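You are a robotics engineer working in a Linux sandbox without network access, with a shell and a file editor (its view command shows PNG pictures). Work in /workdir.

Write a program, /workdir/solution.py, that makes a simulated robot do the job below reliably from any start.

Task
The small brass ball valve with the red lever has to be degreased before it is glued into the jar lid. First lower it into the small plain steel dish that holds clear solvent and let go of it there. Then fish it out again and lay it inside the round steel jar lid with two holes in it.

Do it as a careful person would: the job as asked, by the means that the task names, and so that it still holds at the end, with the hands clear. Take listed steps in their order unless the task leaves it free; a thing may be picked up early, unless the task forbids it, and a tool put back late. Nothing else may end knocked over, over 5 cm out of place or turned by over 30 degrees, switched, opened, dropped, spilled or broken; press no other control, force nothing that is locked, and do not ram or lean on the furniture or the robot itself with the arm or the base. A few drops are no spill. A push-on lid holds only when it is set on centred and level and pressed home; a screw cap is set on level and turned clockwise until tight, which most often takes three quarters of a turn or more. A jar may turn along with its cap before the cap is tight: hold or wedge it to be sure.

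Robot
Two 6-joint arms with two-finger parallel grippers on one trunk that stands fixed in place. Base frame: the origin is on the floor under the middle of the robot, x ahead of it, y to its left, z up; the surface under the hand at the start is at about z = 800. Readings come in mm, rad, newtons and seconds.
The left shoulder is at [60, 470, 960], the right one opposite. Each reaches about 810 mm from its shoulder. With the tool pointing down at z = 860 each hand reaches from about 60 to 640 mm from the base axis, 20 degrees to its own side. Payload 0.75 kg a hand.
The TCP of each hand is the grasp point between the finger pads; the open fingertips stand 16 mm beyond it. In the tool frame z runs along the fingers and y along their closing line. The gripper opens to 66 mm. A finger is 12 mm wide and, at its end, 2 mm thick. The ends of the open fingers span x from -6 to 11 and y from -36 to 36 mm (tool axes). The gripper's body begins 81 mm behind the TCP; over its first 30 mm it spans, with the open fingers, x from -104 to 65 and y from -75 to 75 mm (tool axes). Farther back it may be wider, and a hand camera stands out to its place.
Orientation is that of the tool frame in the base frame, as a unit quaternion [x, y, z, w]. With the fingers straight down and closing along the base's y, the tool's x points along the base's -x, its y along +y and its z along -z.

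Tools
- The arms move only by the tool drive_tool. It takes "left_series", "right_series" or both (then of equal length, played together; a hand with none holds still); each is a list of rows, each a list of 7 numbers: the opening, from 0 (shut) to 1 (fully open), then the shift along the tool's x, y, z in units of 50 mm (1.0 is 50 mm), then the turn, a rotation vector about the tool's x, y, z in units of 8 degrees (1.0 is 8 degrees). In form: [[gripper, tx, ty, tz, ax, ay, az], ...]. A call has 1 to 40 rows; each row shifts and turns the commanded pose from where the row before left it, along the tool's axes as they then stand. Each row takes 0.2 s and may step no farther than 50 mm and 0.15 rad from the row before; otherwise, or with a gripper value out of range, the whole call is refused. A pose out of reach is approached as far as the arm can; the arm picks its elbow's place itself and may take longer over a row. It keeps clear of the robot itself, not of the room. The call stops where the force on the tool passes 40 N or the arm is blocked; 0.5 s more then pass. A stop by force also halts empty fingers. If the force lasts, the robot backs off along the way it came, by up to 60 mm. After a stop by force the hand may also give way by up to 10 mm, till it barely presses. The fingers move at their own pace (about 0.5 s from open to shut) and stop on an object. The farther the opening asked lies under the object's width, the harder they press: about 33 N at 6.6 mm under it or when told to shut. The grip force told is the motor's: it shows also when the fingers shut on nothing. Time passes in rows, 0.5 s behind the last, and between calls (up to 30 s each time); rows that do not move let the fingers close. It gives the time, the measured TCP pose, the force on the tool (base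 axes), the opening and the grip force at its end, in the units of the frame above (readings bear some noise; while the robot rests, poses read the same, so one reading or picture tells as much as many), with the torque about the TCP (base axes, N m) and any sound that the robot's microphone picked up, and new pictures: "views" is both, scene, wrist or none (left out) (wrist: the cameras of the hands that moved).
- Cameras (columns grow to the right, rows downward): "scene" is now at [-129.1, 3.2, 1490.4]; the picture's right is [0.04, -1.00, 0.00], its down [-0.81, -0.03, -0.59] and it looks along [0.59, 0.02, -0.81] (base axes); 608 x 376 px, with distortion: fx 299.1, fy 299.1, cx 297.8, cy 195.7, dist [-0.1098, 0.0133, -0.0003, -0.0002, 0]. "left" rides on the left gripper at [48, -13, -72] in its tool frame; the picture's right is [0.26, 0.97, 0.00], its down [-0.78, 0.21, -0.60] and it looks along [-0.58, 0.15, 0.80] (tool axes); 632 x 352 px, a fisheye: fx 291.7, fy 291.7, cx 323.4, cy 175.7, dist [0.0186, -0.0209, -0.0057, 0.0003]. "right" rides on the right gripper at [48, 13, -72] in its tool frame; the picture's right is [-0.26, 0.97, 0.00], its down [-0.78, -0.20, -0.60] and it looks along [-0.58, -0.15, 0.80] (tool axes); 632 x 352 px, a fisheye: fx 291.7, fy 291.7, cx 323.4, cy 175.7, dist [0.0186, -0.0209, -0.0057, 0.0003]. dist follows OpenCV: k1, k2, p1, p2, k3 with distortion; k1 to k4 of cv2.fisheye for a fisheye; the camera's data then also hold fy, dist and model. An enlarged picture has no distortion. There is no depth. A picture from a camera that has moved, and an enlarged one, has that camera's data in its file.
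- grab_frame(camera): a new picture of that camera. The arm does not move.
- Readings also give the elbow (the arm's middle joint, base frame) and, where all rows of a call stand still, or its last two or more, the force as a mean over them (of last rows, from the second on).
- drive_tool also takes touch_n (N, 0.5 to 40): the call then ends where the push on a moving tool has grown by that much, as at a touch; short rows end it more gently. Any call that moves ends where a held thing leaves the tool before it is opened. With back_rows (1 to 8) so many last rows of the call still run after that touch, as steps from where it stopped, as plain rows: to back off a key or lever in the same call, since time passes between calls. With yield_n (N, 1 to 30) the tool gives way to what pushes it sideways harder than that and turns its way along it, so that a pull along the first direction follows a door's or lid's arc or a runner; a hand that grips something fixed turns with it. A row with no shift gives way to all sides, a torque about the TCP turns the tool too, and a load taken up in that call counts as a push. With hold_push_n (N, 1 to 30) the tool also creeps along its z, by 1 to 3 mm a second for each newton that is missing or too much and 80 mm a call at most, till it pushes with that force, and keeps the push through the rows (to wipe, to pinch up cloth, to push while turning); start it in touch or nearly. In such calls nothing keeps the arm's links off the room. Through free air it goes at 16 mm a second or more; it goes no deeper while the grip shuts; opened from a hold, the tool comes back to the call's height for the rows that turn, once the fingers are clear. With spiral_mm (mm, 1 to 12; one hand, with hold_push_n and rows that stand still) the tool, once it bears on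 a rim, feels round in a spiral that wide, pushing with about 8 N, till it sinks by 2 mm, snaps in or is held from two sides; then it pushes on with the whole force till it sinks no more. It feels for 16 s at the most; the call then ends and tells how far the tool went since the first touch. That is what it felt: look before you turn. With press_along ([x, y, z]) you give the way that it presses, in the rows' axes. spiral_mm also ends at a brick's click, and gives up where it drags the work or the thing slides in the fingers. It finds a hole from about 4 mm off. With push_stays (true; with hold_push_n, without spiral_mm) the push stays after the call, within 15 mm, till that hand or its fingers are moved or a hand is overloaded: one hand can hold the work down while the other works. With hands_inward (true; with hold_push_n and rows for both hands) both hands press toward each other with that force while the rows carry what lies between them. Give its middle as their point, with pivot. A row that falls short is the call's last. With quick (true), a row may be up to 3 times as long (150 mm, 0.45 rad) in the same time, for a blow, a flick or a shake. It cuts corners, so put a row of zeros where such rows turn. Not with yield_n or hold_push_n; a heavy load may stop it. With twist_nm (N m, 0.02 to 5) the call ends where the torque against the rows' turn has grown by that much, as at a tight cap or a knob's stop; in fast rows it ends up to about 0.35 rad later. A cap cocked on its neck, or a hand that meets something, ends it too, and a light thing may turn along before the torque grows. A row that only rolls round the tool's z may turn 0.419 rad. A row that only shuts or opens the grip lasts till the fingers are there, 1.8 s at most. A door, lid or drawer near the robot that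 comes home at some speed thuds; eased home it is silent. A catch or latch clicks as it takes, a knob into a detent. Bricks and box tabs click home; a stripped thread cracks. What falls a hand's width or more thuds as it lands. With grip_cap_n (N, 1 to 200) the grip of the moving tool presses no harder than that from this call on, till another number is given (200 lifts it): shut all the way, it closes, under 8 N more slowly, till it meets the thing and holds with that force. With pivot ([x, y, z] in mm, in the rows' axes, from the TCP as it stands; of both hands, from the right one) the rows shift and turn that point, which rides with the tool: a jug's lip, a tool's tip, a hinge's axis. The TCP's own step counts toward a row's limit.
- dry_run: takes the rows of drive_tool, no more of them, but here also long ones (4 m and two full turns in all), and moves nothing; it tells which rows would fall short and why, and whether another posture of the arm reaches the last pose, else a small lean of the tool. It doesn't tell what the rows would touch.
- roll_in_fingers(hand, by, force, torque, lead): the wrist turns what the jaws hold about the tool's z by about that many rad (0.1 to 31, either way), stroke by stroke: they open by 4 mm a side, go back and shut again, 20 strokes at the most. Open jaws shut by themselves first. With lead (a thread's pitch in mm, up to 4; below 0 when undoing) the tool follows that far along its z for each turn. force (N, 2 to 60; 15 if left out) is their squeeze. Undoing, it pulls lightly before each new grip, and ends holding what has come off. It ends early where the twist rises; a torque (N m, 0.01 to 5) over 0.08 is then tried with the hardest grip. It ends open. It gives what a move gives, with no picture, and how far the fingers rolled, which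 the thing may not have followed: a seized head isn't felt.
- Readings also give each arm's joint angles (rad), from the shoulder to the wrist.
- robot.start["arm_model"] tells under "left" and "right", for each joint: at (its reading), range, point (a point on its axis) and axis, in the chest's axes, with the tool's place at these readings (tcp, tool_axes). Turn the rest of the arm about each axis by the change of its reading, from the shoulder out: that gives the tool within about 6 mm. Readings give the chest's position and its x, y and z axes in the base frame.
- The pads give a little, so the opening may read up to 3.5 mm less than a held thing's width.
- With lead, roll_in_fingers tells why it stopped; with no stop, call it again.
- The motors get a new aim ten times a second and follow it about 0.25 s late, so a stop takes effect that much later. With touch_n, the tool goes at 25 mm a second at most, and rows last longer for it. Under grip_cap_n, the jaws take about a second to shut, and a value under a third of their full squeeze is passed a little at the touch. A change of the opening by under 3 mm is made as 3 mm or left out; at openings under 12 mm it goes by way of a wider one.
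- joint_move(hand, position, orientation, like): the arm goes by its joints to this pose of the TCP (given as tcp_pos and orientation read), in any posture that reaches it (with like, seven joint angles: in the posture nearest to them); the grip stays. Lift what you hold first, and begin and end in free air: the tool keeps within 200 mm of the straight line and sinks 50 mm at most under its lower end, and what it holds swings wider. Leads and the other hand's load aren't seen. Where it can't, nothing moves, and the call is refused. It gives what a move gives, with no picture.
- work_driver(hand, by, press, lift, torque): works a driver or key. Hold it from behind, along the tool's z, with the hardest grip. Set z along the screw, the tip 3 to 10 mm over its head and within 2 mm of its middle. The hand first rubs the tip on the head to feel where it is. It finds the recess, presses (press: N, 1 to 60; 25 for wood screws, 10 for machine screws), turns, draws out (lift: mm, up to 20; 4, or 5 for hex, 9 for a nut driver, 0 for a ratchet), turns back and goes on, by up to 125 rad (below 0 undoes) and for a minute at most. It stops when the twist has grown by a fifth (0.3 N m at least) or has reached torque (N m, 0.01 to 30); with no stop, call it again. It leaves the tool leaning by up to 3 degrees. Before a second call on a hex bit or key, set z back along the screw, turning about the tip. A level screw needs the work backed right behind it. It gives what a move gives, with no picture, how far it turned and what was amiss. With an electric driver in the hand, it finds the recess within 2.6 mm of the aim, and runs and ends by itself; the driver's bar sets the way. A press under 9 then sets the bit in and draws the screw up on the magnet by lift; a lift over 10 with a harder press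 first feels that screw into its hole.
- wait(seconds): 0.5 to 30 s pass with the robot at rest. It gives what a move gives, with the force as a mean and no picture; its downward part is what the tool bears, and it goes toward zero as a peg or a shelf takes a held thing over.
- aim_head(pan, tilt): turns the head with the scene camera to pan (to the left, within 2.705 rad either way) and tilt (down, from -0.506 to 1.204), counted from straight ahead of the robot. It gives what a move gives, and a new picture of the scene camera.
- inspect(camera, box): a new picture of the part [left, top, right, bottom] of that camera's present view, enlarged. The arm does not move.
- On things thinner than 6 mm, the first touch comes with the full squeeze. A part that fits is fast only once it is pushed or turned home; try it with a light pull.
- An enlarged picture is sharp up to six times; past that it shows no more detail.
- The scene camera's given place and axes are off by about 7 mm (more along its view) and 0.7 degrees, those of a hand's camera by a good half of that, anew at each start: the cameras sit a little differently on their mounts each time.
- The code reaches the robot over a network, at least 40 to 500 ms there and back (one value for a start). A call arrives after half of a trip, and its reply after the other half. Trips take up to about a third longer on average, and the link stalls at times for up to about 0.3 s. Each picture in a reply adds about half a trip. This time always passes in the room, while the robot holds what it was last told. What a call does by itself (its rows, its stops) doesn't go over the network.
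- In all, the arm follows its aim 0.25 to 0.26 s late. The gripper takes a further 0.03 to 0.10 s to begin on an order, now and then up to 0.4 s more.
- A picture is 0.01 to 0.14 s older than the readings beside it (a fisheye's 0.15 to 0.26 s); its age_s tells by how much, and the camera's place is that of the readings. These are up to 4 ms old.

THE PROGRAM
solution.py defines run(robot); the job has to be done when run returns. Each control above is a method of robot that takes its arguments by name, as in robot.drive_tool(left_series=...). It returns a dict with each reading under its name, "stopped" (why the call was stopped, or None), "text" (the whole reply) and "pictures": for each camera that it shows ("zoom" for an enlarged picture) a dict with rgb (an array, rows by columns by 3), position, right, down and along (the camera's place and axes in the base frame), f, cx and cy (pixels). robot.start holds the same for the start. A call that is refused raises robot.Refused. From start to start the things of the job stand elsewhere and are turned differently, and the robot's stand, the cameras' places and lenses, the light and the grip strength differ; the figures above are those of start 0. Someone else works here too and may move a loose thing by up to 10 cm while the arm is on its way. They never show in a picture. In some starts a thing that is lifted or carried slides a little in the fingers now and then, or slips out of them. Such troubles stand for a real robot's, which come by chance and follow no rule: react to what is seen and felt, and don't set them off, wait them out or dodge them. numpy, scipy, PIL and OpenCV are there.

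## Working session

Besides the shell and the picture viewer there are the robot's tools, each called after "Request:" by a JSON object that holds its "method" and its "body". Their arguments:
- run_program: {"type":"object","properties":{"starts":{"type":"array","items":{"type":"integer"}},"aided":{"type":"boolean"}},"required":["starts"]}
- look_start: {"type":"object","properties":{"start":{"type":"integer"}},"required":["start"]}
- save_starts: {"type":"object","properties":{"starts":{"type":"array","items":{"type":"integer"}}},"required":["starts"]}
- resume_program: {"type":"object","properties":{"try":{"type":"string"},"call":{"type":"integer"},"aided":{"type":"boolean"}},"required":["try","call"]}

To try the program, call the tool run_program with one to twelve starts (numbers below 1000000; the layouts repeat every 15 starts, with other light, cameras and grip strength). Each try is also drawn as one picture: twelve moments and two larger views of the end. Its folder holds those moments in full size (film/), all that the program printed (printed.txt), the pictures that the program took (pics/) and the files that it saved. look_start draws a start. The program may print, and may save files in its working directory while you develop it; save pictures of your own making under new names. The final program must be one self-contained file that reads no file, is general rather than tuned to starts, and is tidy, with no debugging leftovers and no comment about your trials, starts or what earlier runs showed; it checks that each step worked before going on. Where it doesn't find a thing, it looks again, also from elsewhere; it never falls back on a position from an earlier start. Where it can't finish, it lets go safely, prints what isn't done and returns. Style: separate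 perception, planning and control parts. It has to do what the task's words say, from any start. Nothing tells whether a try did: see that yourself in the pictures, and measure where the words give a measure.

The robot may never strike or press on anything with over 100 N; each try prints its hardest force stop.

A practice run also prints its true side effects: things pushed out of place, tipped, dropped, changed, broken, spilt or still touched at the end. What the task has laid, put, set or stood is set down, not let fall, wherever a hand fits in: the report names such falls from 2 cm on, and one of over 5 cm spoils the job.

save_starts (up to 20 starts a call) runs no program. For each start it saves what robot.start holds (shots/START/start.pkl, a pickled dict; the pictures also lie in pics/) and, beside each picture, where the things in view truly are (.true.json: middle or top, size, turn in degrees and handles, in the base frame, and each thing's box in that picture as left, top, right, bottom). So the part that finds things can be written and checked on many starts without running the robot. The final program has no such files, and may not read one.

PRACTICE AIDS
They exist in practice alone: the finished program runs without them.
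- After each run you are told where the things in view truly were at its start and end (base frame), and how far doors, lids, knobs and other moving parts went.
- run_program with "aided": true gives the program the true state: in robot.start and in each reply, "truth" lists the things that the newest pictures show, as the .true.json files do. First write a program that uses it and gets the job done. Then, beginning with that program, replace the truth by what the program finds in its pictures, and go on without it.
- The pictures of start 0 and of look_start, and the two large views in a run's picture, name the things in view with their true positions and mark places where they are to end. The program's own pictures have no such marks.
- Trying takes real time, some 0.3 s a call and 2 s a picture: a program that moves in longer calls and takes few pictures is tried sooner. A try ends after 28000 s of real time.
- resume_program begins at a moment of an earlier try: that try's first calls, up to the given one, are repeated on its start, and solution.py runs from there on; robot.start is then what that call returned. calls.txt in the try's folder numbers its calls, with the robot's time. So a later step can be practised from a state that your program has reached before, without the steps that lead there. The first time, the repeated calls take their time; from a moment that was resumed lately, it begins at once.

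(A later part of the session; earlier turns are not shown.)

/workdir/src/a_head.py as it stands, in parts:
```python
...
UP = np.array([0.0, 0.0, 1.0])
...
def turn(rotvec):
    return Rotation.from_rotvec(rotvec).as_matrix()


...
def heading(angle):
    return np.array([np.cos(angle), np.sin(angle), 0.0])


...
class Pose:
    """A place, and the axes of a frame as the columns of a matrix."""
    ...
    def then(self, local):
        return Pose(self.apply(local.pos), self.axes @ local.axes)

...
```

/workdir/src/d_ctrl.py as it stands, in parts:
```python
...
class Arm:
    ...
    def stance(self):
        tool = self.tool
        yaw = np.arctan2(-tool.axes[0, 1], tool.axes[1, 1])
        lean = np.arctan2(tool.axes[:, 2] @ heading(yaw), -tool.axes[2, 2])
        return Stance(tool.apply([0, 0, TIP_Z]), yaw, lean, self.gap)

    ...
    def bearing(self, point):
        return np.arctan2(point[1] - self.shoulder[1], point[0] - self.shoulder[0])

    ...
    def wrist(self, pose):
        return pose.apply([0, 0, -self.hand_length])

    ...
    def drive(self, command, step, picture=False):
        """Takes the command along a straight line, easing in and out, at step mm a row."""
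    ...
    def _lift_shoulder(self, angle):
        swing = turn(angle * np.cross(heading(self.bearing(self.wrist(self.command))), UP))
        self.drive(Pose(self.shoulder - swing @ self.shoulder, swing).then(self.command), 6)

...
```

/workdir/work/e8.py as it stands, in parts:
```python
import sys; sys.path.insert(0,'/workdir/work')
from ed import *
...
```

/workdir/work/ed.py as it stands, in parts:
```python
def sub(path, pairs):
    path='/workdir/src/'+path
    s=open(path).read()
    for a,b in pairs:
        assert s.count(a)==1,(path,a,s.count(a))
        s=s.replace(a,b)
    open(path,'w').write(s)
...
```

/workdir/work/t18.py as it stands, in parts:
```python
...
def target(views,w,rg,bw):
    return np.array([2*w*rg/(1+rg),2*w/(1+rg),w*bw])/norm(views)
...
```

```bash
cd /workdir && cat src/e_job.py
```

```text
# ------------------------------------------------------------------- the job

class Job:
    # Heights of the fingertips over the bench.
    CARRY = 76              # asked for between places; the hand may sag to HOVER
    HOVER = 48              # clear of the rims
    LOADED_HOVER = 53       # with the valve clear of them, too
    NEAR = 21               # for a second look on the way down
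    MOVED_AT_MOST = 125     # how far a vessel is looked for round its last place
    SOAK_SECONDS = 5
    DRIP_SECONDS = 2

    def __init__(self, robot):
        self.robot = robot
        self.arms = [Arm(robot, side) for side in ("left", "right")]
        self.head = Head(robot)
        self.model = ValveModel()
        self.bench = None
        self.vessels = {}
        self.valve = None
        self.grasp = None

    # looking

    def survey(self):
        """Finds the things, picks the arm, and calibrates both cameras against each other."""
        for arm in self.arms:
            arm.park()
        for pan, tilt in ((0.0, 0.87), (0.2, 0.8), (-0.2, 0.95)):
            self.head.aim(pan, tilt)
            views = self.head.tiles(WORK_X, WORK_Y)
            self.vessels = find_vessels(views)
            self.valve = find_valve(views, self.vessels.values(), self.model)
            if len(self.vessels) == 2 and self.valve is not None:
                break
        if len(self.vessels) < 2:
            raise Trouble("the dish and the lid were not both found")
        places = [thing.centre for thing in (*self.vessels.values(), self.valve) if thing]
        self.arm = min(self.arms, key=lambda arm: flat_distance(places, arm.shoulder).max())
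        self.bench = BenchMap(views)
        self.calibrate(places[-1])

    def level_map(self, view):
        """Corrects the scene camera's tilt, and the map with it, by a hand camera's view."""
        located = self.bench.locate(view, (66, 20, 5))
        if located is None:
            return False
        self.head.tilt_error = self.bench.scene_tilt(located)
        self.bench = BenchMap([self.head.levelled(tile) for tile in self.bench.views])
        self.vessels.update(find_vessels(self.bench.views))
        self.valve = find_valve(self.bench.views, self.vessels.values(), self.model)
        return True

    def calibrate(self, towards):
        """Holds the hand over bare bench till the map is level and two measures of its camera agree."""
        arm, mounts, level = self.arm, [], False
        for stance in calibration_stances(arm.shoulder, arm.bearing(towards), arm.mount, self.vessels.values()):
            arm.move(stance, step=25, picture=True)
            view = self.hand_view()
            level = level or self.level_map(view)
            pixels = view.project(arm.tool.apply(OPEN_TIPS))
            zoom = arm.view([int(v) for v in (*(pixels.min(0) - 48), *(pixels.max(0) + 48))])
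            mount = camera_mount(zoom, arm.tool, arm.gap)
            if mount is None:
                continue
            if level and any(np.linalg.norm(mount.pos - other) < 1.2 for other in mounts):
                arm.mount = Pose(mount.pos, arm.mount.axes)
                self.look()
                return
            mounts.append(mount.pos)
        raise Trouble("the hand camera could not be calibrated")

    def hand_view(self):
        """The hand camera's view, with the fingers and what they hold masked."""
        blocks = finger_blocks(self.arm.gap)
        if self.holding():
            blocks.append(self.grasp.held.apply(self.model.box))
        return self.arm.view().without([self.arm.tool.apply(block) for block in blocks])

    def look(self):
        """The hand camera's view; corrects the arm's pose by it where enough bench shows."""
        view = self.hand_view()
        located = self.bench.locate(view) or self.bench.locate(view, (42, 10, 4))
        if located is None:
            return view
        self.arm.correct(located.pose)
        return located

    def spot_vessel(self, name, views, reach):
        """Updates a vessel from the views; False if it does not show within reach of its last place."""
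        found = refind_vessel(views, self.vessels[name], reach)
        if found is not None:
            self.vessels[name] = found
        return found is not None

    def spot_valve(self, view):
        """Updates the valve, and any vessel close to it, from a hand camera's view."""
        for name, vessel in self.vessels.items():
            if vessel.holds(self.arm.stance.tip, -40):
                self.spot_vessel(name, [view], self.MOVED_AT_MOST)
        self.valve = find_valve([view], self.vessels.values(), self.model, self.valve)
        return self.valve is not None

    def lookouts(self, places):
        """Takes the hand to several points of view on each place, and yields its camera's views."""
        arm = self.arm
        for place, swing in itertools.product(spread(places, 30), (0.0, 0.8, -0.8)):
            stance = pointing_at(place, arm.bearing(place) + swing, 95, arm.gap_command, arm.strain)
            if stance is not None and stance.lean < 0.72 and self.go(stance):
                yield self.look()

    def search_valve(self):
        """Looks for the valve with the scene camera and the arm aside; then with the hand's
        camera at whatever is red, and at what the vessels' walls hide."""
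        arm = self.arm
        last = arm.stance.at_height(0).tip
        arm.park()
        views = self.head.tiles(WORK_X, WORK_Y)
        for name in self.vessels:
            self.spot_vessel(name, views, self.MOVED_AT_MOST)
        self.valve = find_valve(views, self.vessels.values(), self.model, self.valve)
        if self.valve is not None:
            return
        places = sorted((spot for view in views for spot in red_spots(view)), key=lambda p: flat_distance(p, last))
        places.append(last)
        for vessel in self.vessels.values():
            places += [vessel.centre, vessel.centre + [vessel.radius + 25, 0, 0]]
        if not any(self.spot_valve(view) for view in self.lookouts(places)):
            raise Trouble("the valve was not found")

    def search_vessel(self, name):
        """Looks for a vessel with the scene camera, then from elsewhere, then with the arm aside."""
        last = self.vessels[name]
        span = np.array([-1, 1]) * (last.radius + self.MOVED_AT_MOST)

        def sights():
            yield self.head.tiles(last.centre[0] + span, last.centre[1] + span)
            for view in self.lookouts([last.centre]):
                yield [view]
            self.arm.park()
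            yield self.head.tiles(WORK_X, WORK_Y)

        if not any(self.spot_vessel(name, views, self.MOVED_AT_MOST) for views in sights()):
            raise Trouble(f"the {name} was not found again")

    # handling

    def holding(self):
        return self.grasp is not None and self.arm.gap > 9

    def lies_in(self, name):
        return self.valve is not None and self.vessels[name].holds(self.valve.centre, VALVE_RADIUS / 2)

    def go(self, stance):
        """Goes to a stance, over the rims unless it lies straight ahead; False if stopped."""
        arm = self.arm
        if not arm.stance.in_line_with(stance):
            arm.rise(self.LOADED_HOVER if self.holding() else self.HOVER)
            if not arm.move(stance.at_height(max(self.CARRY, stance.height))):
                return False
        return arm.move(stance, step=8, picture=True)

    def reach_for_valve(self, best_lean):
        """Brings the open fingers down round the valve, looking on the way.
        Returns the grasp, or None if things are not as planned."""
        arm = self.arm
        grasp = plan_grasp(self.valve, self.vessels.values(), arm.strain, best_lean)
        for height in (self.HOVER, self.NEAR):
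            if grasp is None:
                break
            aim = grasp.stance.at_height(height)
            arm.gap_command = aim.gap
            if not (self.go(aim) and self.spot_valve(self.look())):
                return None
            grasp = plan_grasp(self.valve, self.vessels.values(), arm.strain, best_lean, aim)
            if grasp is not None and not aim.in_line_with(grasp.stance):
                return None
        planned, self.valve = self.valve, None
        if grasp is None:
            return None
        arm.gap_command = grasp.stance.gap
        if arm.lower(grasp.stance) > 3.0:
            return None
        self.valve = find_valve([self.look()], self.vessels.values(), self.model, planned)
        moved = (self.valve or planned).centre - planned.centre
        miss = (grasp.stance.tip + moved - arm.stance.tip) @ arm.tool.axes
        return grasp if abs(miss[0]) < 3.5 and abs(miss[1]) < 7 else None

    def pick(self, target):
        """Grips and lifts the valve, leaning as the hand will have to at the target."""
        arm = self.arm
        there = pointing_at(target.centre, arm.bearing(target.centre), 0, FULL_GAP, arm.strain)
        for _ in range(8):
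            if self.valve is None:
                self.search_valve()
            grasp = self.reach_for_valve(there.lean if there else GREATEST_LEAN)
            if grasp is not None:
                arm.set_gap(0, stages=5)
                if -6.5 < arm.gap - grasp.width < 3.5:
                    self.grasp, self.valve = grasp, None
                    arm.rise(self.LOADED_HOVER)
                    return
                arm.set_gap(grasp.stance.gap, stages=3)
            arm.rise(self.HOVER)
        raise Trouble("the valve could not be gripped")

    def reach_into(self, name):
        """Brings the held valve down to a vessel's floor, looking on the way.
        Returns the stance there, or None if things are not as planned."""
        arm = self.arm
        place = plan_release(self.grasp, self.model.corners, self.vessels[name], self.vessels.values(), arm.strain)
        for height in (self.LOADED_HOVER, self.NEAR):
            aim = place.at_height(height)
            if not (self.go(aim) and self.holding()):
                return None
            if not self.spot_vessel(name, [self.look()], self.MOVED_AT_MOST):
                arm.rise(self.HOVER)
                self.search_vessel(name)
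                return None
            place = plan_release(self.grasp, self.model.corners, self.vessels[name], self.vessels.values(), arm.strain)
            if not aim.in_line_with(place):
                return None
        return place if arm.lower(place) < 12 and self.holding() else None

    def set_down(self, name):
        """Lowers the held valve into a vessel and lets go; False if it was lost on the way."""
        arm = self.arm
        for _ in range(6):
            if not self.holding():
                print("The valve has slipped out of the fingers; picking it up again.")
                self.grasp = None
                arm.set_gap(0.7 * FULL_GAP, stages=3)
                return False
            place = self.reach_into(name)
            if place is not None:
                self.valve = Valve.of(arm.tool.then(self.grasp.held), self.vessels[name].floor)
                self.grasp = None
                arm.set_gap(place.gap, stages=3)
                return True
        raise Trouble(f"the valve could not be lowered into the {name}")

    def transfer(self, name):
        """Takes the valve from where it lies to a vessel, till it is seen to lie in there."""
        arm = self.arm
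        for _ in range(6):
            self.pick(self.vessels[name])
            if self.vessels["dish"].holds(arm.stance.tip):
                arm.wait(self.DRIP_SECONDS)
            laid = self.set_down(name)
            arm.rise(self.HOVER)
            if not self.spot_valve(self.look()):
                self.search_valve()
            if laid and self.lies_in(name):
                return
        raise Trouble(f"the valve did not stay in the {name}")

    def degrease(self):
        self.transfer("dish")
        self.arm.wait(self.SOAK_SECONDS)

    def lay_in_lid(self):
        """Ends once the valve is seen in the lid after the hand has been away."""
        for _ in range(3):
            self.transfer("lid")
            self.search_valve()
            if self.lies_in("lid"):
                return
        raise Trouble("the valve did not stay in the lid")

    def withdraw(self):
        """Puts what is still held back where it was taken, and takes the hand away."""
        arm = self.arm
        if self.holding():
            self.go(self.grasp.stance.at_height(self.NEAR))
            arm.lower(self.grasp.stance)
            arm.set_gap(self.grasp.stance.gap, stages=3)
            self.grasp = None
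        arm.park()


def run(robot):
    job = Job(robot)
    steps = [("find the valve, the dish and the lid", job.survey),
             ("lower the valve into the solvent", job.degrease),
             ("lay it in the lid", job.lay_in_lid)]
    try:
        while steps:
            steps[0][1]()
            steps.pop(0)
        print("Done: the valve has been in the solvent and lies in the lid.")
    except (Trouble, robot.Refused) as reason:
        print(f"Not done: {'; '.join(name for name, _ in steps)} ({reason}).")
    try:
        job.withdraw()
    except (Trouble, robot.Refused) as reason:
        print(f"Not done: take the hand away ({reason}).")
```

```bash
cd /workdir && cat work/t25.py && cat work/t24.py && ls runs | sed 's/_start.*//' | sort | uniq -c | tr '\n' ' ' && grep -l slipped runs/*/printed.txt | tr '\n' ' '
```

```text
import sys,re,numpy as np
out=[]
for run in sys.argv[1:]:
    L=open(run+'/dev.txt').read().split('\n'); P=[]; plan=None
    for l in L:
        m=re.search(r'plan_(grasp|release) \[(.*?)\]',l)
        if m: plan=float(m.group(2).split()[2])
        m=re.search(r'#\d+ .* tip \[(.*?)\].* gap (\S+) lag \[(.*?)\]',l)
        if m: P.append((float(m.group(1).split()[2]),float(m.group(2)),float(m.group(3).split()[2]),plan))
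    s=''
    for i in range(2,len(P)):
        if abs(P[i][1]-P[i-1][1])>10 and P[i][0]<818: s+=' | %4.1f %4.1f %4.1f lag %4.1f'%(P[i-2][0]-P[i][3],P[i-1][0]-P[i][3],P[i][0]-P[i][3],P[i][2])
    print('%-16s'%run[5:],s)
import sys,re,numpy as np
for run in sys.argv[1:]:
    L=open(run+'/dev.txt').read().split('\n')
    ves=[l for l in L if 'vessels' in l and 'lid' in l and 'dish' in l]; ref=[l for l in L if 'refind 12' in l][-2:]
    if len(ves)<2 or len(ref)<2: continue
    g=lambda l,k:np.array(re.search(r"'%s': \(array\(\[(.*?)\]"%k,l).group(1).split(','),float)
    E=[np.array(re.search(r'-> \[(.*?)\]',l).group(1).split(),float) for l in ref]
    d=[min(np.linalg.norm(e-g(ves[1],k)) for e in E) for k in ('dish','lid')]
    if max(d)>.7: print(run[5:],np.round(d,1))
      1 002       1 003      12 004       3 005       3 006       1 007       1 008       1 009       3 010      12 011      12 012      12 013       1 014       1 015      12 016      12 017      12 018      12 019      12 020      12 026      12 027      12 028       4 029       2 030       2 031       6 032      12 033 runs/017_start0/printed.txt runs/017_start1/printed.txt runs/017_start10/printed.txt runs/017_start14/printed.txt runs/017_start2/printed.txt runs/017_start3/printed.txt runs/017_start4/printed.txt runs/017_start5/printed.txt runs/017_start6/printed.txt runs/017_start7/printed.txt runs/017_start8/printed.txt runs/017_start9/printed.txt runs/018_start0/printed.txt runs/018_start1/printed.txt runs/018_start11/printed.txt runs/018_start12/printed.txt runs/018_start13/printed.txt runs/018_start14/printed.txt runs/018_start15/printed.txt runs/018_start16/printed.txt runs/018_start17/printed.txt runs/018_start5/printed.txt runs/018_start6/printed.txt runs/018_start8/printed.txt runs/019_start0/printed.txt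 runs/019_start1/printed.txt runs/019_start10/printed.txt runs/019_start12/printed.txt runs/019_start13/printed.txt runs/019_start14/printed.txt runs/019_start2/printed.txt runs/019_start3/printed.txt runs/019_start4/printed.txt runs/019_start5/printed.txt runs/019_start7/printed.txt runs/019_start9/printed.txt runs/033_start501/printed.txt 
```

```bash
cd /workdir && cat src/c_plan.py && grep -n "==\|plan_grasp\|grip 2\|stopped" runs/033_start157/dev.txt | head -60
```

```text
# ------------------------------------------------------------------ planning

TIP_CLEARANCE = 2.2         # of the fingertips over the floor while they grip
WALL_CLEARANCE = 7.0
GREATEST_LEAN = np.radians(55)


@dataclass(frozen=True)
class Stance:
    """A pose of the hand, given by the point between its fingertips, the heading
    towards which the fingers lean, and that lean; with the gap of the open fingers."""
    tip: np.ndarray
    yaw: float
    lean: float
    gap: float

    @property
    def pose(self):
        axes = turn(UP * self.yaw) @ turn([0, -self.lean, 0]) @ np.diag([-1.0, 1.0, -1.0])
        return Pose(self.tip - TIP_Z * axes[:, 2], axes)

    @property
    def height(self):
        return self.tip[2] - BENCH_Z

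    def at_height(self, height):
        """The stance moved along its fingers till their tips are that high over the bench."""
        along = self.pose.axes[:, 2]
        return replace(self, tip=self.tip + along * (height - self.height) / along[2])

    def in_line_with(self, other):
        """Whether the other stance is reached by a move along the fingers, or nearly."""
        return (flat_distance(self.at_height(other.height).tip, other.tip) < 13
                and abs(wrap(self.yaw - other.yaw)) < 0.3 and abs(self.lean - other.lean) < 0.2)


@dataclass(frozen=True)
class Grasp:
    """A stance to grip in, the width to expect, and the gripped valve in the tool frame."""
    stance: Stance
    width: float
    held: Pose


@functools.lru_cache(8)
def hand_outline(gap):
    """Points along the fingers' edges, across their gap, and on the camera and the body, in the tool frame."""
    edges = [np.linspace(block[:4], block[4:], 12).reshape(-1, 3) for block in finger_blocks(gap)]
    between = [(x, y, z) for x in (-TIP_HALF_WIDTH, TIP_HALF_WIDTH) for z in (0, TIP_Z)
               for y in np.linspace(-gap / 2, gap / 2, 30)]
    camera = [(x, y, z) for x, z in ((42, -80), (48, -76), (54, -72), (60, -78), (65, -84), (-104, -81))
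              for y in range(-26, 27, 13)]
    rail = [(x, y, -73) for x in (-25, 16) for y in range(-76, 77, 8)]
    return np.vstack(edges + [between, camera, rail])


def crowding(points, vessels):
    """By how much the points come nearer to a vessel's wall than they should; infinite where they touch."""
    over = np.maximum(points[:, 2] - BENCH_Z - RIM_HEIGHT, 0)
    room = min(np.hypot(flat_distance(points, vessel.centre) - vessel.radius, over).min() for vessel in vessels)
    return max(WALL_CLEARANCE - room, 0.0) if room > 1.5 else np.inf


def hindrance(stance, vessels, strain, *load):
    """The cost of a stance for the arm's reach and for the room round the hand and its load."""
    cost = strain(stance)
    if cost < np.inf:
        cost += 2.5 * crowding(stance.pose.apply(np.vstack([hand_outline(stance.gap), *load])), vessels)
    return cost


def cheapest(options, extra_cost):
    """The best of the (cost, option) pairs, once a costly-to-reckon extra is added."""
    best, least = None, np.inf
    for cost, option in sorted(options, key=lambda pair: pair[0]):
        if cost >= least:
            break
        total = cost + extra_cost(option)
        if total < least:
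            best, least = option, total
    return best


def spread(places, apart):
    """The places in their order, without those that lie close to an earlier one."""
    kept = []
    for place in places:
        if all(flat_distance(place, other) > apart for other in kept):
            kept.append(place)
    return kept


def calibration_stances(shoulder, bearing, mount, vessels):
    """Stances near a bearing from the shoulder, best first, in which the hand's camera
    sees no vessel behind the fingertips."""
    def stance_at(tip):
        return Stance(tip, bearing / 2, 0.1, FULL_GAP)

    def is_clear(tip):
        pose = stance_at(tip).pose
        eye = pose.apply(mount.pos)
        behind = hit_level(eye, pose.apply(OPEN_TIPS) - eye, BENCH_Z + RIM_HEIGHT / 2)
        return not any(vessel.holds(behind, -30).any() for vessel in vessels)

    options = sorted(itertools.product(np.linspace(-0.6, 0.4, 21), range(340, 521, 20)),
                     key=lambda option: np.hypot(400 * option[0], option[1] - 460))
    over_shoulder = np.array([shoulder[0], shoulder[1], BENCH_Z + 110])
    tips = [over_shoulder + distance * heading(bearing + swing) for swing, distance in options]
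    return [stance_at(tip) for tip in spread(filter(is_clear, tips), 35)[:8]]


def pointing_at(place, yaw, height, gap, strain):
    """The most upright stance at that height whose fingers point at the place, or None."""
    stances = [Stance(place, yaw, lean, gap).at_height(height) for lean in np.linspace(0.26, GREATEST_LEAN, 9)]
    return cheapest([(4 * stance.lean, stance) for stance in stances], strain)


def plan_grasp(valve, vessels, strain, best_lean, under_way=None):
    """Grips across body and stem, which puts no turning load on the lever; failing
    that, end to end. The hand keeps near best_lean, and to the stance that it is
    under way to, as far as its reach and the walls allow. None if no grasp is free."""
    along = heading(valve.yaw)
    right = np.cross(along, UP)
    nut = STEM_LENGTH * np.cos(valve.roll)
    sides = [-VALVE_RADIUS, VALVE_RADIUS, nut + 4 * np.sign(nut) * abs(np.sin(valve.roll))]
    across = (valve.centre + along + right * (min(sides) + max(sides)) / 2, np.ptp(sides))
    endwise = (valve.centre + along * np.mean(VALVE_ENDS) - right * np.sign(nut), np.ptp(VALVE_ENDS))
    options = []
    for quarter in (0, 2) if valve.pitch else range(4):
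        middle, width = endwise if quarter % 2 else across
        square = valve.yaw + quarter * np.pi / 2
        over_lever = quarter % 2 and heading(square) @ right * nut < 0
        for skew, lean, slack, short in itertools.product(
                np.radians([0, 4, -4, 8, -8, 12, -12, 20, -20, 30, -30]),
                np.radians([*range(-25, 5, 5), *range(5, 60, 2)]), (20, 11), (0, 3)):
            cost = ((skew / 0.2) ** 2 + max(lean - 0.65, 0) / 0.12 + 3 * abs(lean - best_lean) + 3 * (lean < 0)
                    + (20 - slack) / 5 + 2 * short + 5 * (quarter % 2) + 6 * over_lever)
            options.append((cost, (middle, width, wrap(square + skew), skew, lean, slack, short)))

    def stance_of(option):
        middle, width, yaw, _, lean, slack, short = option
        rise = TIP_CLEARANCE + TIP_HALF_WIDTH * abs(np.sin(lean))
        tip = middle + heading(yaw) * ((VALVE_RADIUS - rise) * np.tan(lean) - short * np.sign(lean))
        return Stance(np.array([tip[0], tip[1], valve.centre[2] - VALVE_RADIUS + rise]), yaw, lean, width + slack)

    def extra_cost(option):
        stance = stance_of(option)
        detour = under_way is not None and not under_way.in_line_with(stance)
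        return hindrance(stance, vessels, strain) + 3 * detour

    best = cheapest(options, extra_cost)
    if best is None:
        return None
    middle, width, _, skew, *_ = best
    squared = replace(valve, centre=middle + turn(UP * skew) @ (valve.centre - middle), yaw=valve.yaw + skew)
    return Grasp(stance_of(best), width, stance_of(best).pose.inverse().then(squared.pose))


def plan_release(grasp, valve_corners, target, vessels, strain):
    """The stance in which the held valve rests on the target's floor, near its middle."""
    body = grasp.held.apply(valve_corners)
    gap = grasp.width + 16
    outline = np.vstack([hand_outline(gap), body])
    options = [(abs(swing) + abs(ease) / 0.08 + abs(ahead) / 12, (swing, ease, ahead))
               for swing, ease, ahead in itertools.product(
                   np.radians(np.arange(-120, 121, 10)), np.radians(np.arange(-40, 57, 2.0)), (0, 10, -12, -24))
               if grasp.stance.lean + ease >= min(grasp.stance.lean, 0)]

    def stance_of(option):
        swing, ease, ahead = option
        stance = Stance(np.zeros(3), wrap(grasp.stance.yaw + swing), grasp.stance.lean + ease, gap)
        points = stance.pose.apply(body)
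        tip = target.centre + heading(stance.yaw) * ahead - (points.min(0) + points.max(0)) / 2
        lowest = stance.pose.apply(outline)[:, 2].min()
        return replace(stance, tip=np.array([tip[0], tip[1], target.floor - lowest]))

    def extra_cost(option):
        stance = stance_of(option)
        topple = stance.pose.apply(grasp.held.pos)[2] - target.floor - VALVE_RADIUS
        return hindrance(stance, vessels, strain, body) + max(topple - 4, 0)

    best = cheapest(options, extra_cost)
    if best is None:
        raise Trouble("the place for the valve is out of reach")
    return stance_of(best)


1:== survey
13:== pick
14:    plan_grasp [624.2  78.1 805.8] yaw -8 lean 43 gap 46.9 w 26.9
19:    plan_grasp [624.1  78.4 805.7] yaw -8 lean 41 gap 46.9 w 26.9
23:    plan_grasp [624.5  78.6 805.7] yaw -8 lean 41 gap 46.9 w 26.9
31:    plan_grasp [624.8  78.4 805.7] yaw -8 lean 41 gap 46.9 w 26.9
36:    plan_grasp [623.9  78.4 805.7] yaw -8 lean 41 gap 46.9 w 26.9
40:    plan_grasp [624.2  78.6 805.7] yaw -8 lean 41 gap 46.9 w 26.9
47:  #37 t=68 l 4 tip [624.6  77.7 807.9] yaw -8 lean 41 gap 25.4 lag [ 4.  -1.8 20.6] F [ 2. -2. -4.] grip 29.7 
49:  #39 t=71 l 7 tip [594.5  85.6 859.1] yaw -7 lean 42 gap 25.4 lag [ 0.9 -3.8 25.5] F [ 21. -20.  -5.] grip 29.9 
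50:== set_down dish
52:  #40 t=76 l 20 tip [274.8 159.  871.1] yaw -8 lean 37 gap 25.2 lag [-1.9  0.4  5. ] F [  6. -12.  -8.] grip 29.1 
53:  #41 t=78 l 6 tip [290.1 157.5 858. ] yaw -8 lean 38 gap 25.2 lag [ 0.1 -0.7 -4.9] F [-3.  4.  5.] grip 29.0 
57:  #42 t=80 l 8 tip [315.7 154.7 824.9] yaw -8 lean 37 gap 25.2 lag [ 0.5 -1.8 -3.9] F [-6. 10.  5.] grip 29.2 
61:  #43 t=83 l 6 tip [325.3 151.4 812.3] yaw -8 lean 37 gap 25.2 lag [ 0.2 -1.2 -4.9] F [-5. 11.  6.] grip 29.1 
62:  #44 t=84 l 2 tip [326.  150.9 811.5] yaw -8 lean 38 gap 25.2 lag [-0.4 -0.7 -6.2] F [-6. 11.  8.] grip 28.7 
63:  #45 t=85 l 2 tip [327.2 150.5 811.4] yaw -8 lean 38 gap 25.2 lag [-1.6 -0.3 -7.4] F [-6.  8. 11.] grip 29.4 
64:  #46 t=86 l 2 tip [327.3 150.3 811.5] yaw -8 lean 38 gap 25.2 lag [-0.9 -1.7 -2.7] F [-4.  5.  3.] grip 29.3 
72:== pick
73:    plan_grasp [328.4 149.6 808.2] yaw -6 lean 35 gap 46.8 w 26.8
79:    plan_grasp [328.4 149.7 808.2] yaw -6 lean 35 gap 46.8 w 26.8
84:    plan_grasp [328.9 149.5 808.2] yaw -6 lean 35 gap 46.8 w 26.8
91:  #60 t=116 l 7 tip [329.5 148.2 809.3] yaw -6 lean 35 gap 25.2 lag [ 0.2 -2.3 -1.1] F [-4.  6.  1.] grip 29.4 
92:  #61 t=118 l 3 tip [330.7 147.7 810.3] yaw -6 lean 36 gap 25.2 lag [ 0.6 -4.8  8.3] F [ 3. -6. -9.] grip 29.4 
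93:  #62 t=119 l 3 tip [331.9 144.8 818.9] yaw -6 lean 36 gap 25.2 lag [ 1.  -4.9 10.2] F [ 2. -6. -8.] grip 29.8 
94:  #63 t=121 l 6 tip [310.6 145.3 856.4] yaw -6 lean 37 gap 25.2 lag [-1.4 -1.   6.9] F [  7. -13.  -9.] grip 29.8 
95:== set_down lid
98:  #66 t=129 l 6 tip [ 310.2 -148.9  853.4] yaw -66 lean 37 gap 25.2 lag [ 1.3 -2.  -0.4] F [-10.  22.   2.] grip 29.9 
116:== search_valve
123:== withdraw
```

```bash
cd /workdir && sed -n 13,50p runs/033_start157/dev.txt; cat > work/t26.py <<'EOF'
import sys,re,numpy as np
# grips: height over plan, gap - width, later slide
rows=[]
for run in sys.argv[1:]:
    try: L=open(run+'/dev.txt').read().split('\n')
    except: continue
    plan=None; prev=None
    for l in L:
        m=re.search(r'plan_grasp \[(.*?)\].* w (\S+)',l)
        if m: plan=(np.array(m.group(1).split(),float),float(m.group(2)))
        m=re.search(r'#\d+ .* tip \[(.*?)\].* gap (\S+) lag \[(.*?)\].* grip (\S+)',l)
        if m:
            cur=(np.array(m.group(1).split(),float),float(m.group(2)),float(m.group(4)))
            if prev is not None and prev[2]<3 and cur[2]>10 and plan is not None:
                rows.append((run[5:],cur[0][2]-plan[0][2],cur[1]-plan[1],plan[1],cur[0][0]))
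            prev=cur
for pre in sorted({r[0][:3] for r in rows}):
    R=np.array([r[1:] for r in rows if r[0][:3]==pre])
    print(pre,len(R),'dz',np.round(np.percentile(R[:,0],[0,50,100]),1),'dgap',np.round(np.percentile(R[:,1],[0,10,50,90,100]),1))
print([ (r[0],round(r[1],1),round(r[2],1)) for r in rows if r[2]<-3])
EOF
python3 work/t26.py runs/01[6-9]_* runs/02* runs/03*
```

```text
== pick
    plan_grasp [624.2  78.1 805.8] yaw -8 lean 43 gap 46.9 w 26.9
  #20 t=31 l 11 tip [559.4  89.9 877.6] yaw -8 lean 43 gap 47.0 lag [-0.1 -2.7 -1.6] F [-13.  14.   3.] grip 0.0 
  #21 t=33 l 7 tip [583.2  83.1 850.5] yaw -8 lean 43 gap 47.0 lag [ 1.9  0.4 -2.5] F [-17.  16.   2.] grip 0.1 
    correct [-6.8  5.9 -0.4] [ 2.9 -1.3 -0.9] tip [583.9  77.  850. ] yaw -8 lean 43 gap 47.0
    find_valve 1 [620.6  83.7 808.5] yaw 0 roll 3 pitch 0 score 0.65
    plan_grasp [624.1  78.4 805.7] yaw -8 lean 41 gap 46.9 w 26.9
  #22 t=37 l 7 tip [609.   78.8 823.9] yaw -8 lean 41 gap 47.0 lag [ 1.9  1.4 -2.8] F [-20.  17.   2.] grip 0.1 
    correct [-6.4  6.4 -1.2] [ 2.9 -1.2 -1. ] tip [609.4  79.2 823.1] yaw -8 lean 41 gap 47.0
    find_valve 1 [621.1  83.9 808.5] yaw 0 roll 3 pitch 0 score 0.60
    plan_grasp [624.5  78.6 805.7] yaw -8 lean 41 gap 46.9 w 26.9
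  #23 t=40 l 7 tip [623.4  77.6 805.3] yaw -8 lean 41 gap 47.0 lag [ 2.   2.4 -1.4] F [-21.  18.   3.] grip 0.1 
  #24 t=42 l 3 tip [625.6  77.3 810.1] yaw -8 lean 41 gap 47.0 lag [1.2 1.6 2. ] F [ 5. -6.  2.] grip 0.1 
    correct [-6.4  6.2 -1.3] [ 3.1 -1.3 -0.8] tip [625.6  77.2 810. ] yaw -8 lean 41 gap 47.0
    find_valve 1 [621.4  83.7 808.5] yaw 0 roll 3 pitch 0 score 0.56
  #26 t=45 l 4 tip [625.6  77.  808.9] yaw -8 lean 41 gap 47.0 lag [ 3.6 -0.2 20.3] F [ 12. -10.  -5.] grip 0.1 
  #27 t=46 l 4 tip [627.   76.4 818. ] yaw -8 lean 42 gap 47.0 lag [ 4.4 -1.5 28.5] F [ 12. -12.  -7.] grip 0.1 
  #28 t=48 l 6 tip [602.8  84.5 852.2] yaw -8 lean 42 gap 47.0 lag [ 0.8 -3.5 24.3] F [ 21. -18.  -5.] grip 0.1 
    plan_grasp [624.8  78.4 805.7] yaw -8 lean 41 gap 46.9 w 26.9
  #29 t=50 l 4 tip [564.3  89.8 853.9] yaw -8 lean 39 gap 47.0 lag [-0.4 -2.6 21.8] F [ 18. -16.  -6.] grip 0.0 
  #30 t=52 l 7 tip [585.9  83.  850.4] yaw -8 lean 41 gap 47.0 lag [ 2.4  0.5 -2.4] F [-17.  14.   2.] grip 0.0 
    correct [-6.5  6.1 -0.5] [ 3.  -1.3 -1. ] tip [585.9  82.9 851.2] yaw -8 lean 41 gap 47.0
    find_valve 1 [620.5  83.7 808.5] yaw 0 roll 3 pitch 0 score 0.63
    plan_grasp [623.9  78.4 805.7] yaw -8 lean 41 gap 46.9 w 26.9
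  #31 t=57 l 7 tip [608.9  79.9 823.2] yaw -8 lean 41 gap 47.0 lag [ 1.8  0.3 -2.2] F [-19.  17.   2.] grip 0.0 
    correct [-6.4  6.4 -1.2] [ 2.9 -1.3 -1.1] tip [609.   80.1 822.5] yaw -8 lean 41 gap 47.0
    find_valve 1 [620.8  83.8 808.5] yaw 0 roll 3 pitch 0 score 0.61
    plan_grasp [624.2  78.6 805.7] yaw -8 lean 41 gap 46.9 w 26.9
  #32 t=60 l 7 tip [623.9  76.9 807. ] yaw -8 lean 41 gap 47.0 lag [ 1.2  2.  -2.5] F [-22.  19.   4.] grip 0.1 
  #33 t=61 l 2 tip [624.   77.  806.6] yaw -8 lean 41 gap 47.0 lag [ 1.1  1.9 -3.4] F [-12.  11.   5.] grip 0.0 
  #34 t=63 l 3 tip [624.2  77.2 807.3] yaw -8 lean 41 gap 47.0 lag [2.2 0.6 4.1] F [-6.  3.  3.] grip 0.1 
    correct [-6.5  6.3 -1.3] [ 3.  -1.2 -0.8] tip [624.   77.3 807.2] yaw -8 lean 41 gap 47.0
    find_valve 1 [621.7  83.6 808.5] yaw 0 roll 3 pitch 0 score 0.58
  #36 t=67 l 7 tip [624.5  77.8 807.4] yaw -8 lean 41 gap 25.4 lag [1.7 0.2 3.9] F [-14.  13.   1.] grip 30.0 
  #37 t=68 l 4 tip [624.6  77.7 807.9] yaw -8 lean 41 gap 25.4 lag [ 4.  -1.8 20.6] F [ 2. -2. -4.] grip 29.7 
  #38 t=69 l 4 tip [626.5  76.8 814.3] yaw -8 lean 42 gap 25.4 lag [ 4.4 -2.8 31.5] F [ 14. -12.  -9.] grip 30.2 
  #39 t=71 l 7 tip [594.5  85.6 859.1] yaw -7 lean 42 gap 25.4 lag [ 0.9 -3.8 25.5] F [ 21. -20.  -5.] grip 29.9 
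== set_down dish
016 24 dz [-1.2  0.1  2. ] dgap [-1.8 -1.8 -1.5 -1.3 -1.3]
017 41 dz [-2.3  0.4 46.3] dgap [-26.3  -1.9  -1.4  -1.1   0.1]
018 50 dz [-2.   0.1 53.6] dgap [-27.   -3.1  -1.5  -1.1   4.4]
019 51 dz [-2.3  0.8 50.8] dgap [-27.   -2.   -1.5  -1.1   0.2]
020 22 dz [-3.5  0.5  2.4] dgap [-2.  -1.9 -1.6 -1.3 -1.3]
026 22 dz [-2.2  0.1  2. ] dgap [-1.9 -1.7 -1.6 -1.3 -1. ]
027 24 dz [-1.1  0.1  1.6] dgap [-1.8 -1.8 -1.6 -1.3 -1.1]
028 24 dz [-1.   0.8  1.8] dgap [-1.9 -1.8 -1.7 -1.4 -1.2]
029 8 dz [-0.2  1.3  2.4] dgap [-1.9 -1.8 -1.6 -1.3 -1.2]
030 4 dz [-0.9  0.2  0.4] dgap [-1.7 -1.7 -1.7 -1.4 -1.3]
031 4 dz [-0.9  0.2  1. ] dgap [-1.9 -1.9 -1.8 -1.6 -1.5]
032 12 dz [-0.1  1.5  3.9] dgap [-1.9 -1.7 -1.6 -1.4 -1.4]
033 25 dz [-1.1  1.1  4.8] dgap [-5.1 -1.9 -1.6 -1.2 -0.2]
[('017_start10', np.float64(46.3), -26.3), ('018_start11', np.float64(0.0), -9.1), ('018_start11', np.float64(-0.1), -8.1), ('018_start13', np.float64(50.5), -27.0), ('018_start15', np.float64(50.1), -26.9), ('018_start17', np.float64(53.6), -26.9), ('019_start10', np.float64(47.6), -26.3), ('019_start13', np.float64(50.8), -27.0), ('019_start13', np.float64(48.9), -26.3), ('019_start13', np.float64(-1.6), -3.2), ('033_start501', np.float64(4.8), -5.1)]
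```

```bash
cd /workdir && diff <(sed -n '/^class Arm/,/^class Head/p' runs/028_start20001/solution.py) <(sed -n '/^class Arm/,/^class Head/p' src/d_ctrl.py); cat work/ed.py; cat build.sh
```

```text
92a93,96
>     def _lift_shoulder(self, angle):
>         swing = turn(angle * np.cross(heading(self.bearing(self.wrist(self.command))), UP))
>         self.drive(Pose(self.shoulder - swing @ self.shoulder, swing).then(self.command), 6)
> 
102,103c106
<             swing = turn(0.025 * np.cross(heading(self.bearing(self.wrist(self.command))), UP))
<             self.drive(Pose(self.shoulder - swing @ self.shoulder, swing).then(self.command), 6)
---
>             self._lift_shoulder(0.025)
112,113c115,116
<         """Ends a descent at a stance, or where the hand comes to rest on something
<         before it. Returns by how much it stays too high."""
---
>         """Ends a descent at a stance, or where the hand comes to rest on something before it,
>         and takes the weight off, lest moving fingers drag a vessel. Returns by how much it stayed too high."""
122c125,127
<         return self.height - stance.height
---
>         short = self.height - stance.height
>         self._lift_shoulder(0.012)
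>         return short
def sub(path, pairs):
    path='/workdir/src/'+path
    s=open(path).read()
    for a,b in pairs:
        assert s.count(a)==1,(path,a,s.count(a))
        s=s.replace(a,b)
    open(path,'w').write(s)
def between(path,a,b,new):
    path='/workdir/src/'+path
    s=open(path).read(); i=s.index(a); j=s.index(b,i) if b else len(s)
    open(path,'w').write(s[:i]+new+s[j:])
#!/bin/sh
cd /workdir; cat src/a_head.py src/b_perc.py src/c_plan.py src/d_ctrl.py src/e_job.py > work/sol.py
if [ "$1" = final ]; then cp work/sol.py solution.py; else cat work/sol.py src/z_dev.py $2 > solution.py; fi
python3 -c "import ast;ast.parse(open('solution.py').read())"
```

```bash
cd /workdir && cat > work/e40.py <<'EOF'
import sys; sys.path.insert(0,'/workdir/work')
from ed import *
sub('d_ctrl.py',[('''    def _lift_shoulder(self, angle):
        swing = turn(angle * np.cross(heading(self.bearing(self.wrist(self.command))), UP))
        self.drive(Pose(self.shoulder - swing @ self.shoulder, swing).then(self.command), 6)

''',''),
('''            self._lift_shoulder(0.025)
''','''            swing = turn(0.025 * np.cross(heading(self.bearing(self.wrist(self.command))), UP))
            self.drive(Pose(self.shoulder - swing @ self.shoulder, swing).then(self.command), 6)
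'''),
('''        """Ends a descent at a stance, or where the hand comes to rest on something before it,
        and takes the weight off, lest moving fingers drag a vessel. Returns by how much it stayed too high."""
''','''        """Ends a descent at a stance, or where the hand comes to rest on something
        before it. Returns by how much it stays too high."""
'''),
('''        short = self.height - stance.height
        self._lift_shoulder(0.012)
        return short
''','''        return self.height - stance.height
''')])
sub('e_job.py',[('''        """Grips and lifts the valve, leaning as the hand will have to at the target."""
''','''        """Grips and lifts the valve, leaning as the hand will have to at the target.
        A grip much narrower than the valve is a poor one and is made anew."""
'''),
('''        for _ in range(8):
            if self.valve is None:''','''        for narrower_at_most in np.linspace(4, 7.5, 8):
            if self.valve is None:'''),
('if -6.5 < arm.gap - grasp.width < 3.5:','if -narrower_at_most < arm.gap - grasp.width < 3.5:')])
EOF
python3 work/e40.py && ./build.sh && diff runs/028_start20001/solution.py solution.py; cat src/a_head.py
```

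```text
1202c1202,1203
<         """Grips and lifts the valve, leaning as the hand will have to at the target."""
---
>         """Grips and lifts the valve, leaning as the hand will have to at the target.
>         A grip much narrower than the valve is a poor one and is made anew."""
1205c1206
<         for _ in range(8):
---
>         for narrower_at_most in np.linspace(4, 7.5, 8):
1211c1212
<                 if -6.5 < arm.gap - grasp.width < 3.5:
---
>                 if -narrower_at_most < arm.gap - grasp.width < 3.5:
"""Degrease the brass ball valve in the solvent dish, then lay it in the jar lid.

The scene camera yields a top view of the bench, in which the dish, the lid and
the valve are found. The hand camera's pictures are matched to that top view,
which tells where the fingers truly are, whatever the joints read. Each thing is
looked at again just before the hand goes down to it.

Lengths are in mm and angles in rad. "Bench frame" is the frame of the top view.
"""
import functools
import itertools
from dataclasses import dataclass, replace

import cv2
import numpy as np
from scipy.optimize import least_squares
from scipy.spatial.transform import Rotation

BENCH_Z = 800.0
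WORK_X = (150, 870)
WORK_Y = (-520, 520)
UP = np.array([0.0, 0.0, 1.0])

FULL_GAP = 66.0
TIP_Z = 16.0                # the fingertips stand this far beyond the TCP
TIP_HALF_WIDTH = 5.3
OPEN_TIPS = np.array([[0, side * FULL_GAP / 2, TIP_Z] for side in (-1, 1)])
# Cross-sections of a finger: z, x from, x to, and y from, y to beyond half the gap.
FINGER_SECTIONS = ((16, -5.3, 5.3, 0, 2), (-28, -21, 15, 4, 21),
                   (-44, -28, 26, 5, 26), (-56, -30, 26, 6, 27))

VALVE_RADIUS = 8.5
VALVE_ENDS = (-17.7, 22.0)  # along the bore, from the stem
STEM_LENGTH = 18.2          # from the bore's axis to the top of the nut
RIM_HEIGHT = 31.0           # of the dish and the lid
FLOORS = {"dish": 3.0, "lid": 1.5}      # their floors' heights over the bench


class Trouble(Exception):
    """A step cannot be finished."""


# ------------------------------------------------------------------ geometry

def turn(rotvec):
    return Rotation.from_rotvec(rotvec).as_matrix()


def rotvec(matrix):
    return Rotation.from_matrix(matrix).as_rotvec()


def heading(angle):
    return np.array([np.cos(angle), np.sin(angle), 0.0])


def wrap(angle):
    return (angle + np.pi) % (2 * np.pi) - np.pi


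def flat_distance(a, b):
    return np.linalg.norm((np.asarray(a) - b)[..., :2], axis=-1)


@dataclass(frozen=True)
class Pose:
    """A place, and the axes of a frame as the columns of a matrix."""
    pos: np.ndarray
    axes: np.ndarray

    def apply(self, points):
        return np.asarray(points) @ self.axes.T + self.pos

    def then(self, local):
        return Pose(self.apply(local.pos), self.axes @ local.axes)

    def inverse(self):
        return Pose(-self.pos @ self.axes, self.axes.T)

    def shifted(self, by):
        return Pose(self.pos + by, self.axes)


def finger_blocks(gap):
    """Both fingers as convex blocks of eight corners in the tool frame, tip first."""
    blocks = []
    for side in (-1, 1):
        rings = [[(x, side * (gap / 2 + y), z) for x, y in ((x0, y0), (x1, y0), (x1, y1), (x0, y1))]
                 for z, x0, x1, y0, y1 in FINGER_SECTIONS]
        blocks += [np.array(near + far, float) for near, far in zip(rings, rings[1:])]
    return blocks


@dataclass(frozen=True)
class Vessel:
    """The dish or the lid; its centre lies on the bench."""
    centre: np.ndarray
    radius: float
    floor: float = BENCH_Z

    def holds(self, point, margin=0.0):
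        return flat_distance(point, self.centre) < self.radius - margin


def floor_under(point, vessels):
    return max([BENCH_Z] + [vessel.floor for vessel in vessels if vessel.holds(point)])


def resting_height(pitch):
    """The height of the valve's centre over the floor that its lower end rests on."""
    return VALVE_RADIUS * np.cos(pitch) + max(VALVE_ENDS[1] * np.sin(pitch), -14 * np.sin(pitch))


@dataclass(frozen=True)
class Valve:
    """The resting valve. Its centre is where the stem meets the bore; yaw points to the
    hexagon end, pitch lowers that end, and at roll 0 the stem points level to the right."""
    centre: np.ndarray
    yaw: float
    roll: float
    pitch: float = 0.0
    score: float = 0.0

    @staticmethod
    def of(pose, floor):
        """The valve as it would lie if let go in this pose just over a floor."""
        yaw, _, roll = Rotation.from_matrix(pose.axes).as_euler("ZYX")
        return Valve(np.array([*pose.pos[:2], floor + VALVE_RADIUS]), yaw, roll)

    @property
    def pose(self):
        return Pose(self.centre, Rotation.from_euler("ZYX", [self.yaw, self.pitch, self.roll]).as_matrix())

    @property
    def floor(self):
        return self.centre[2] - resting_height(self.pitch)
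```

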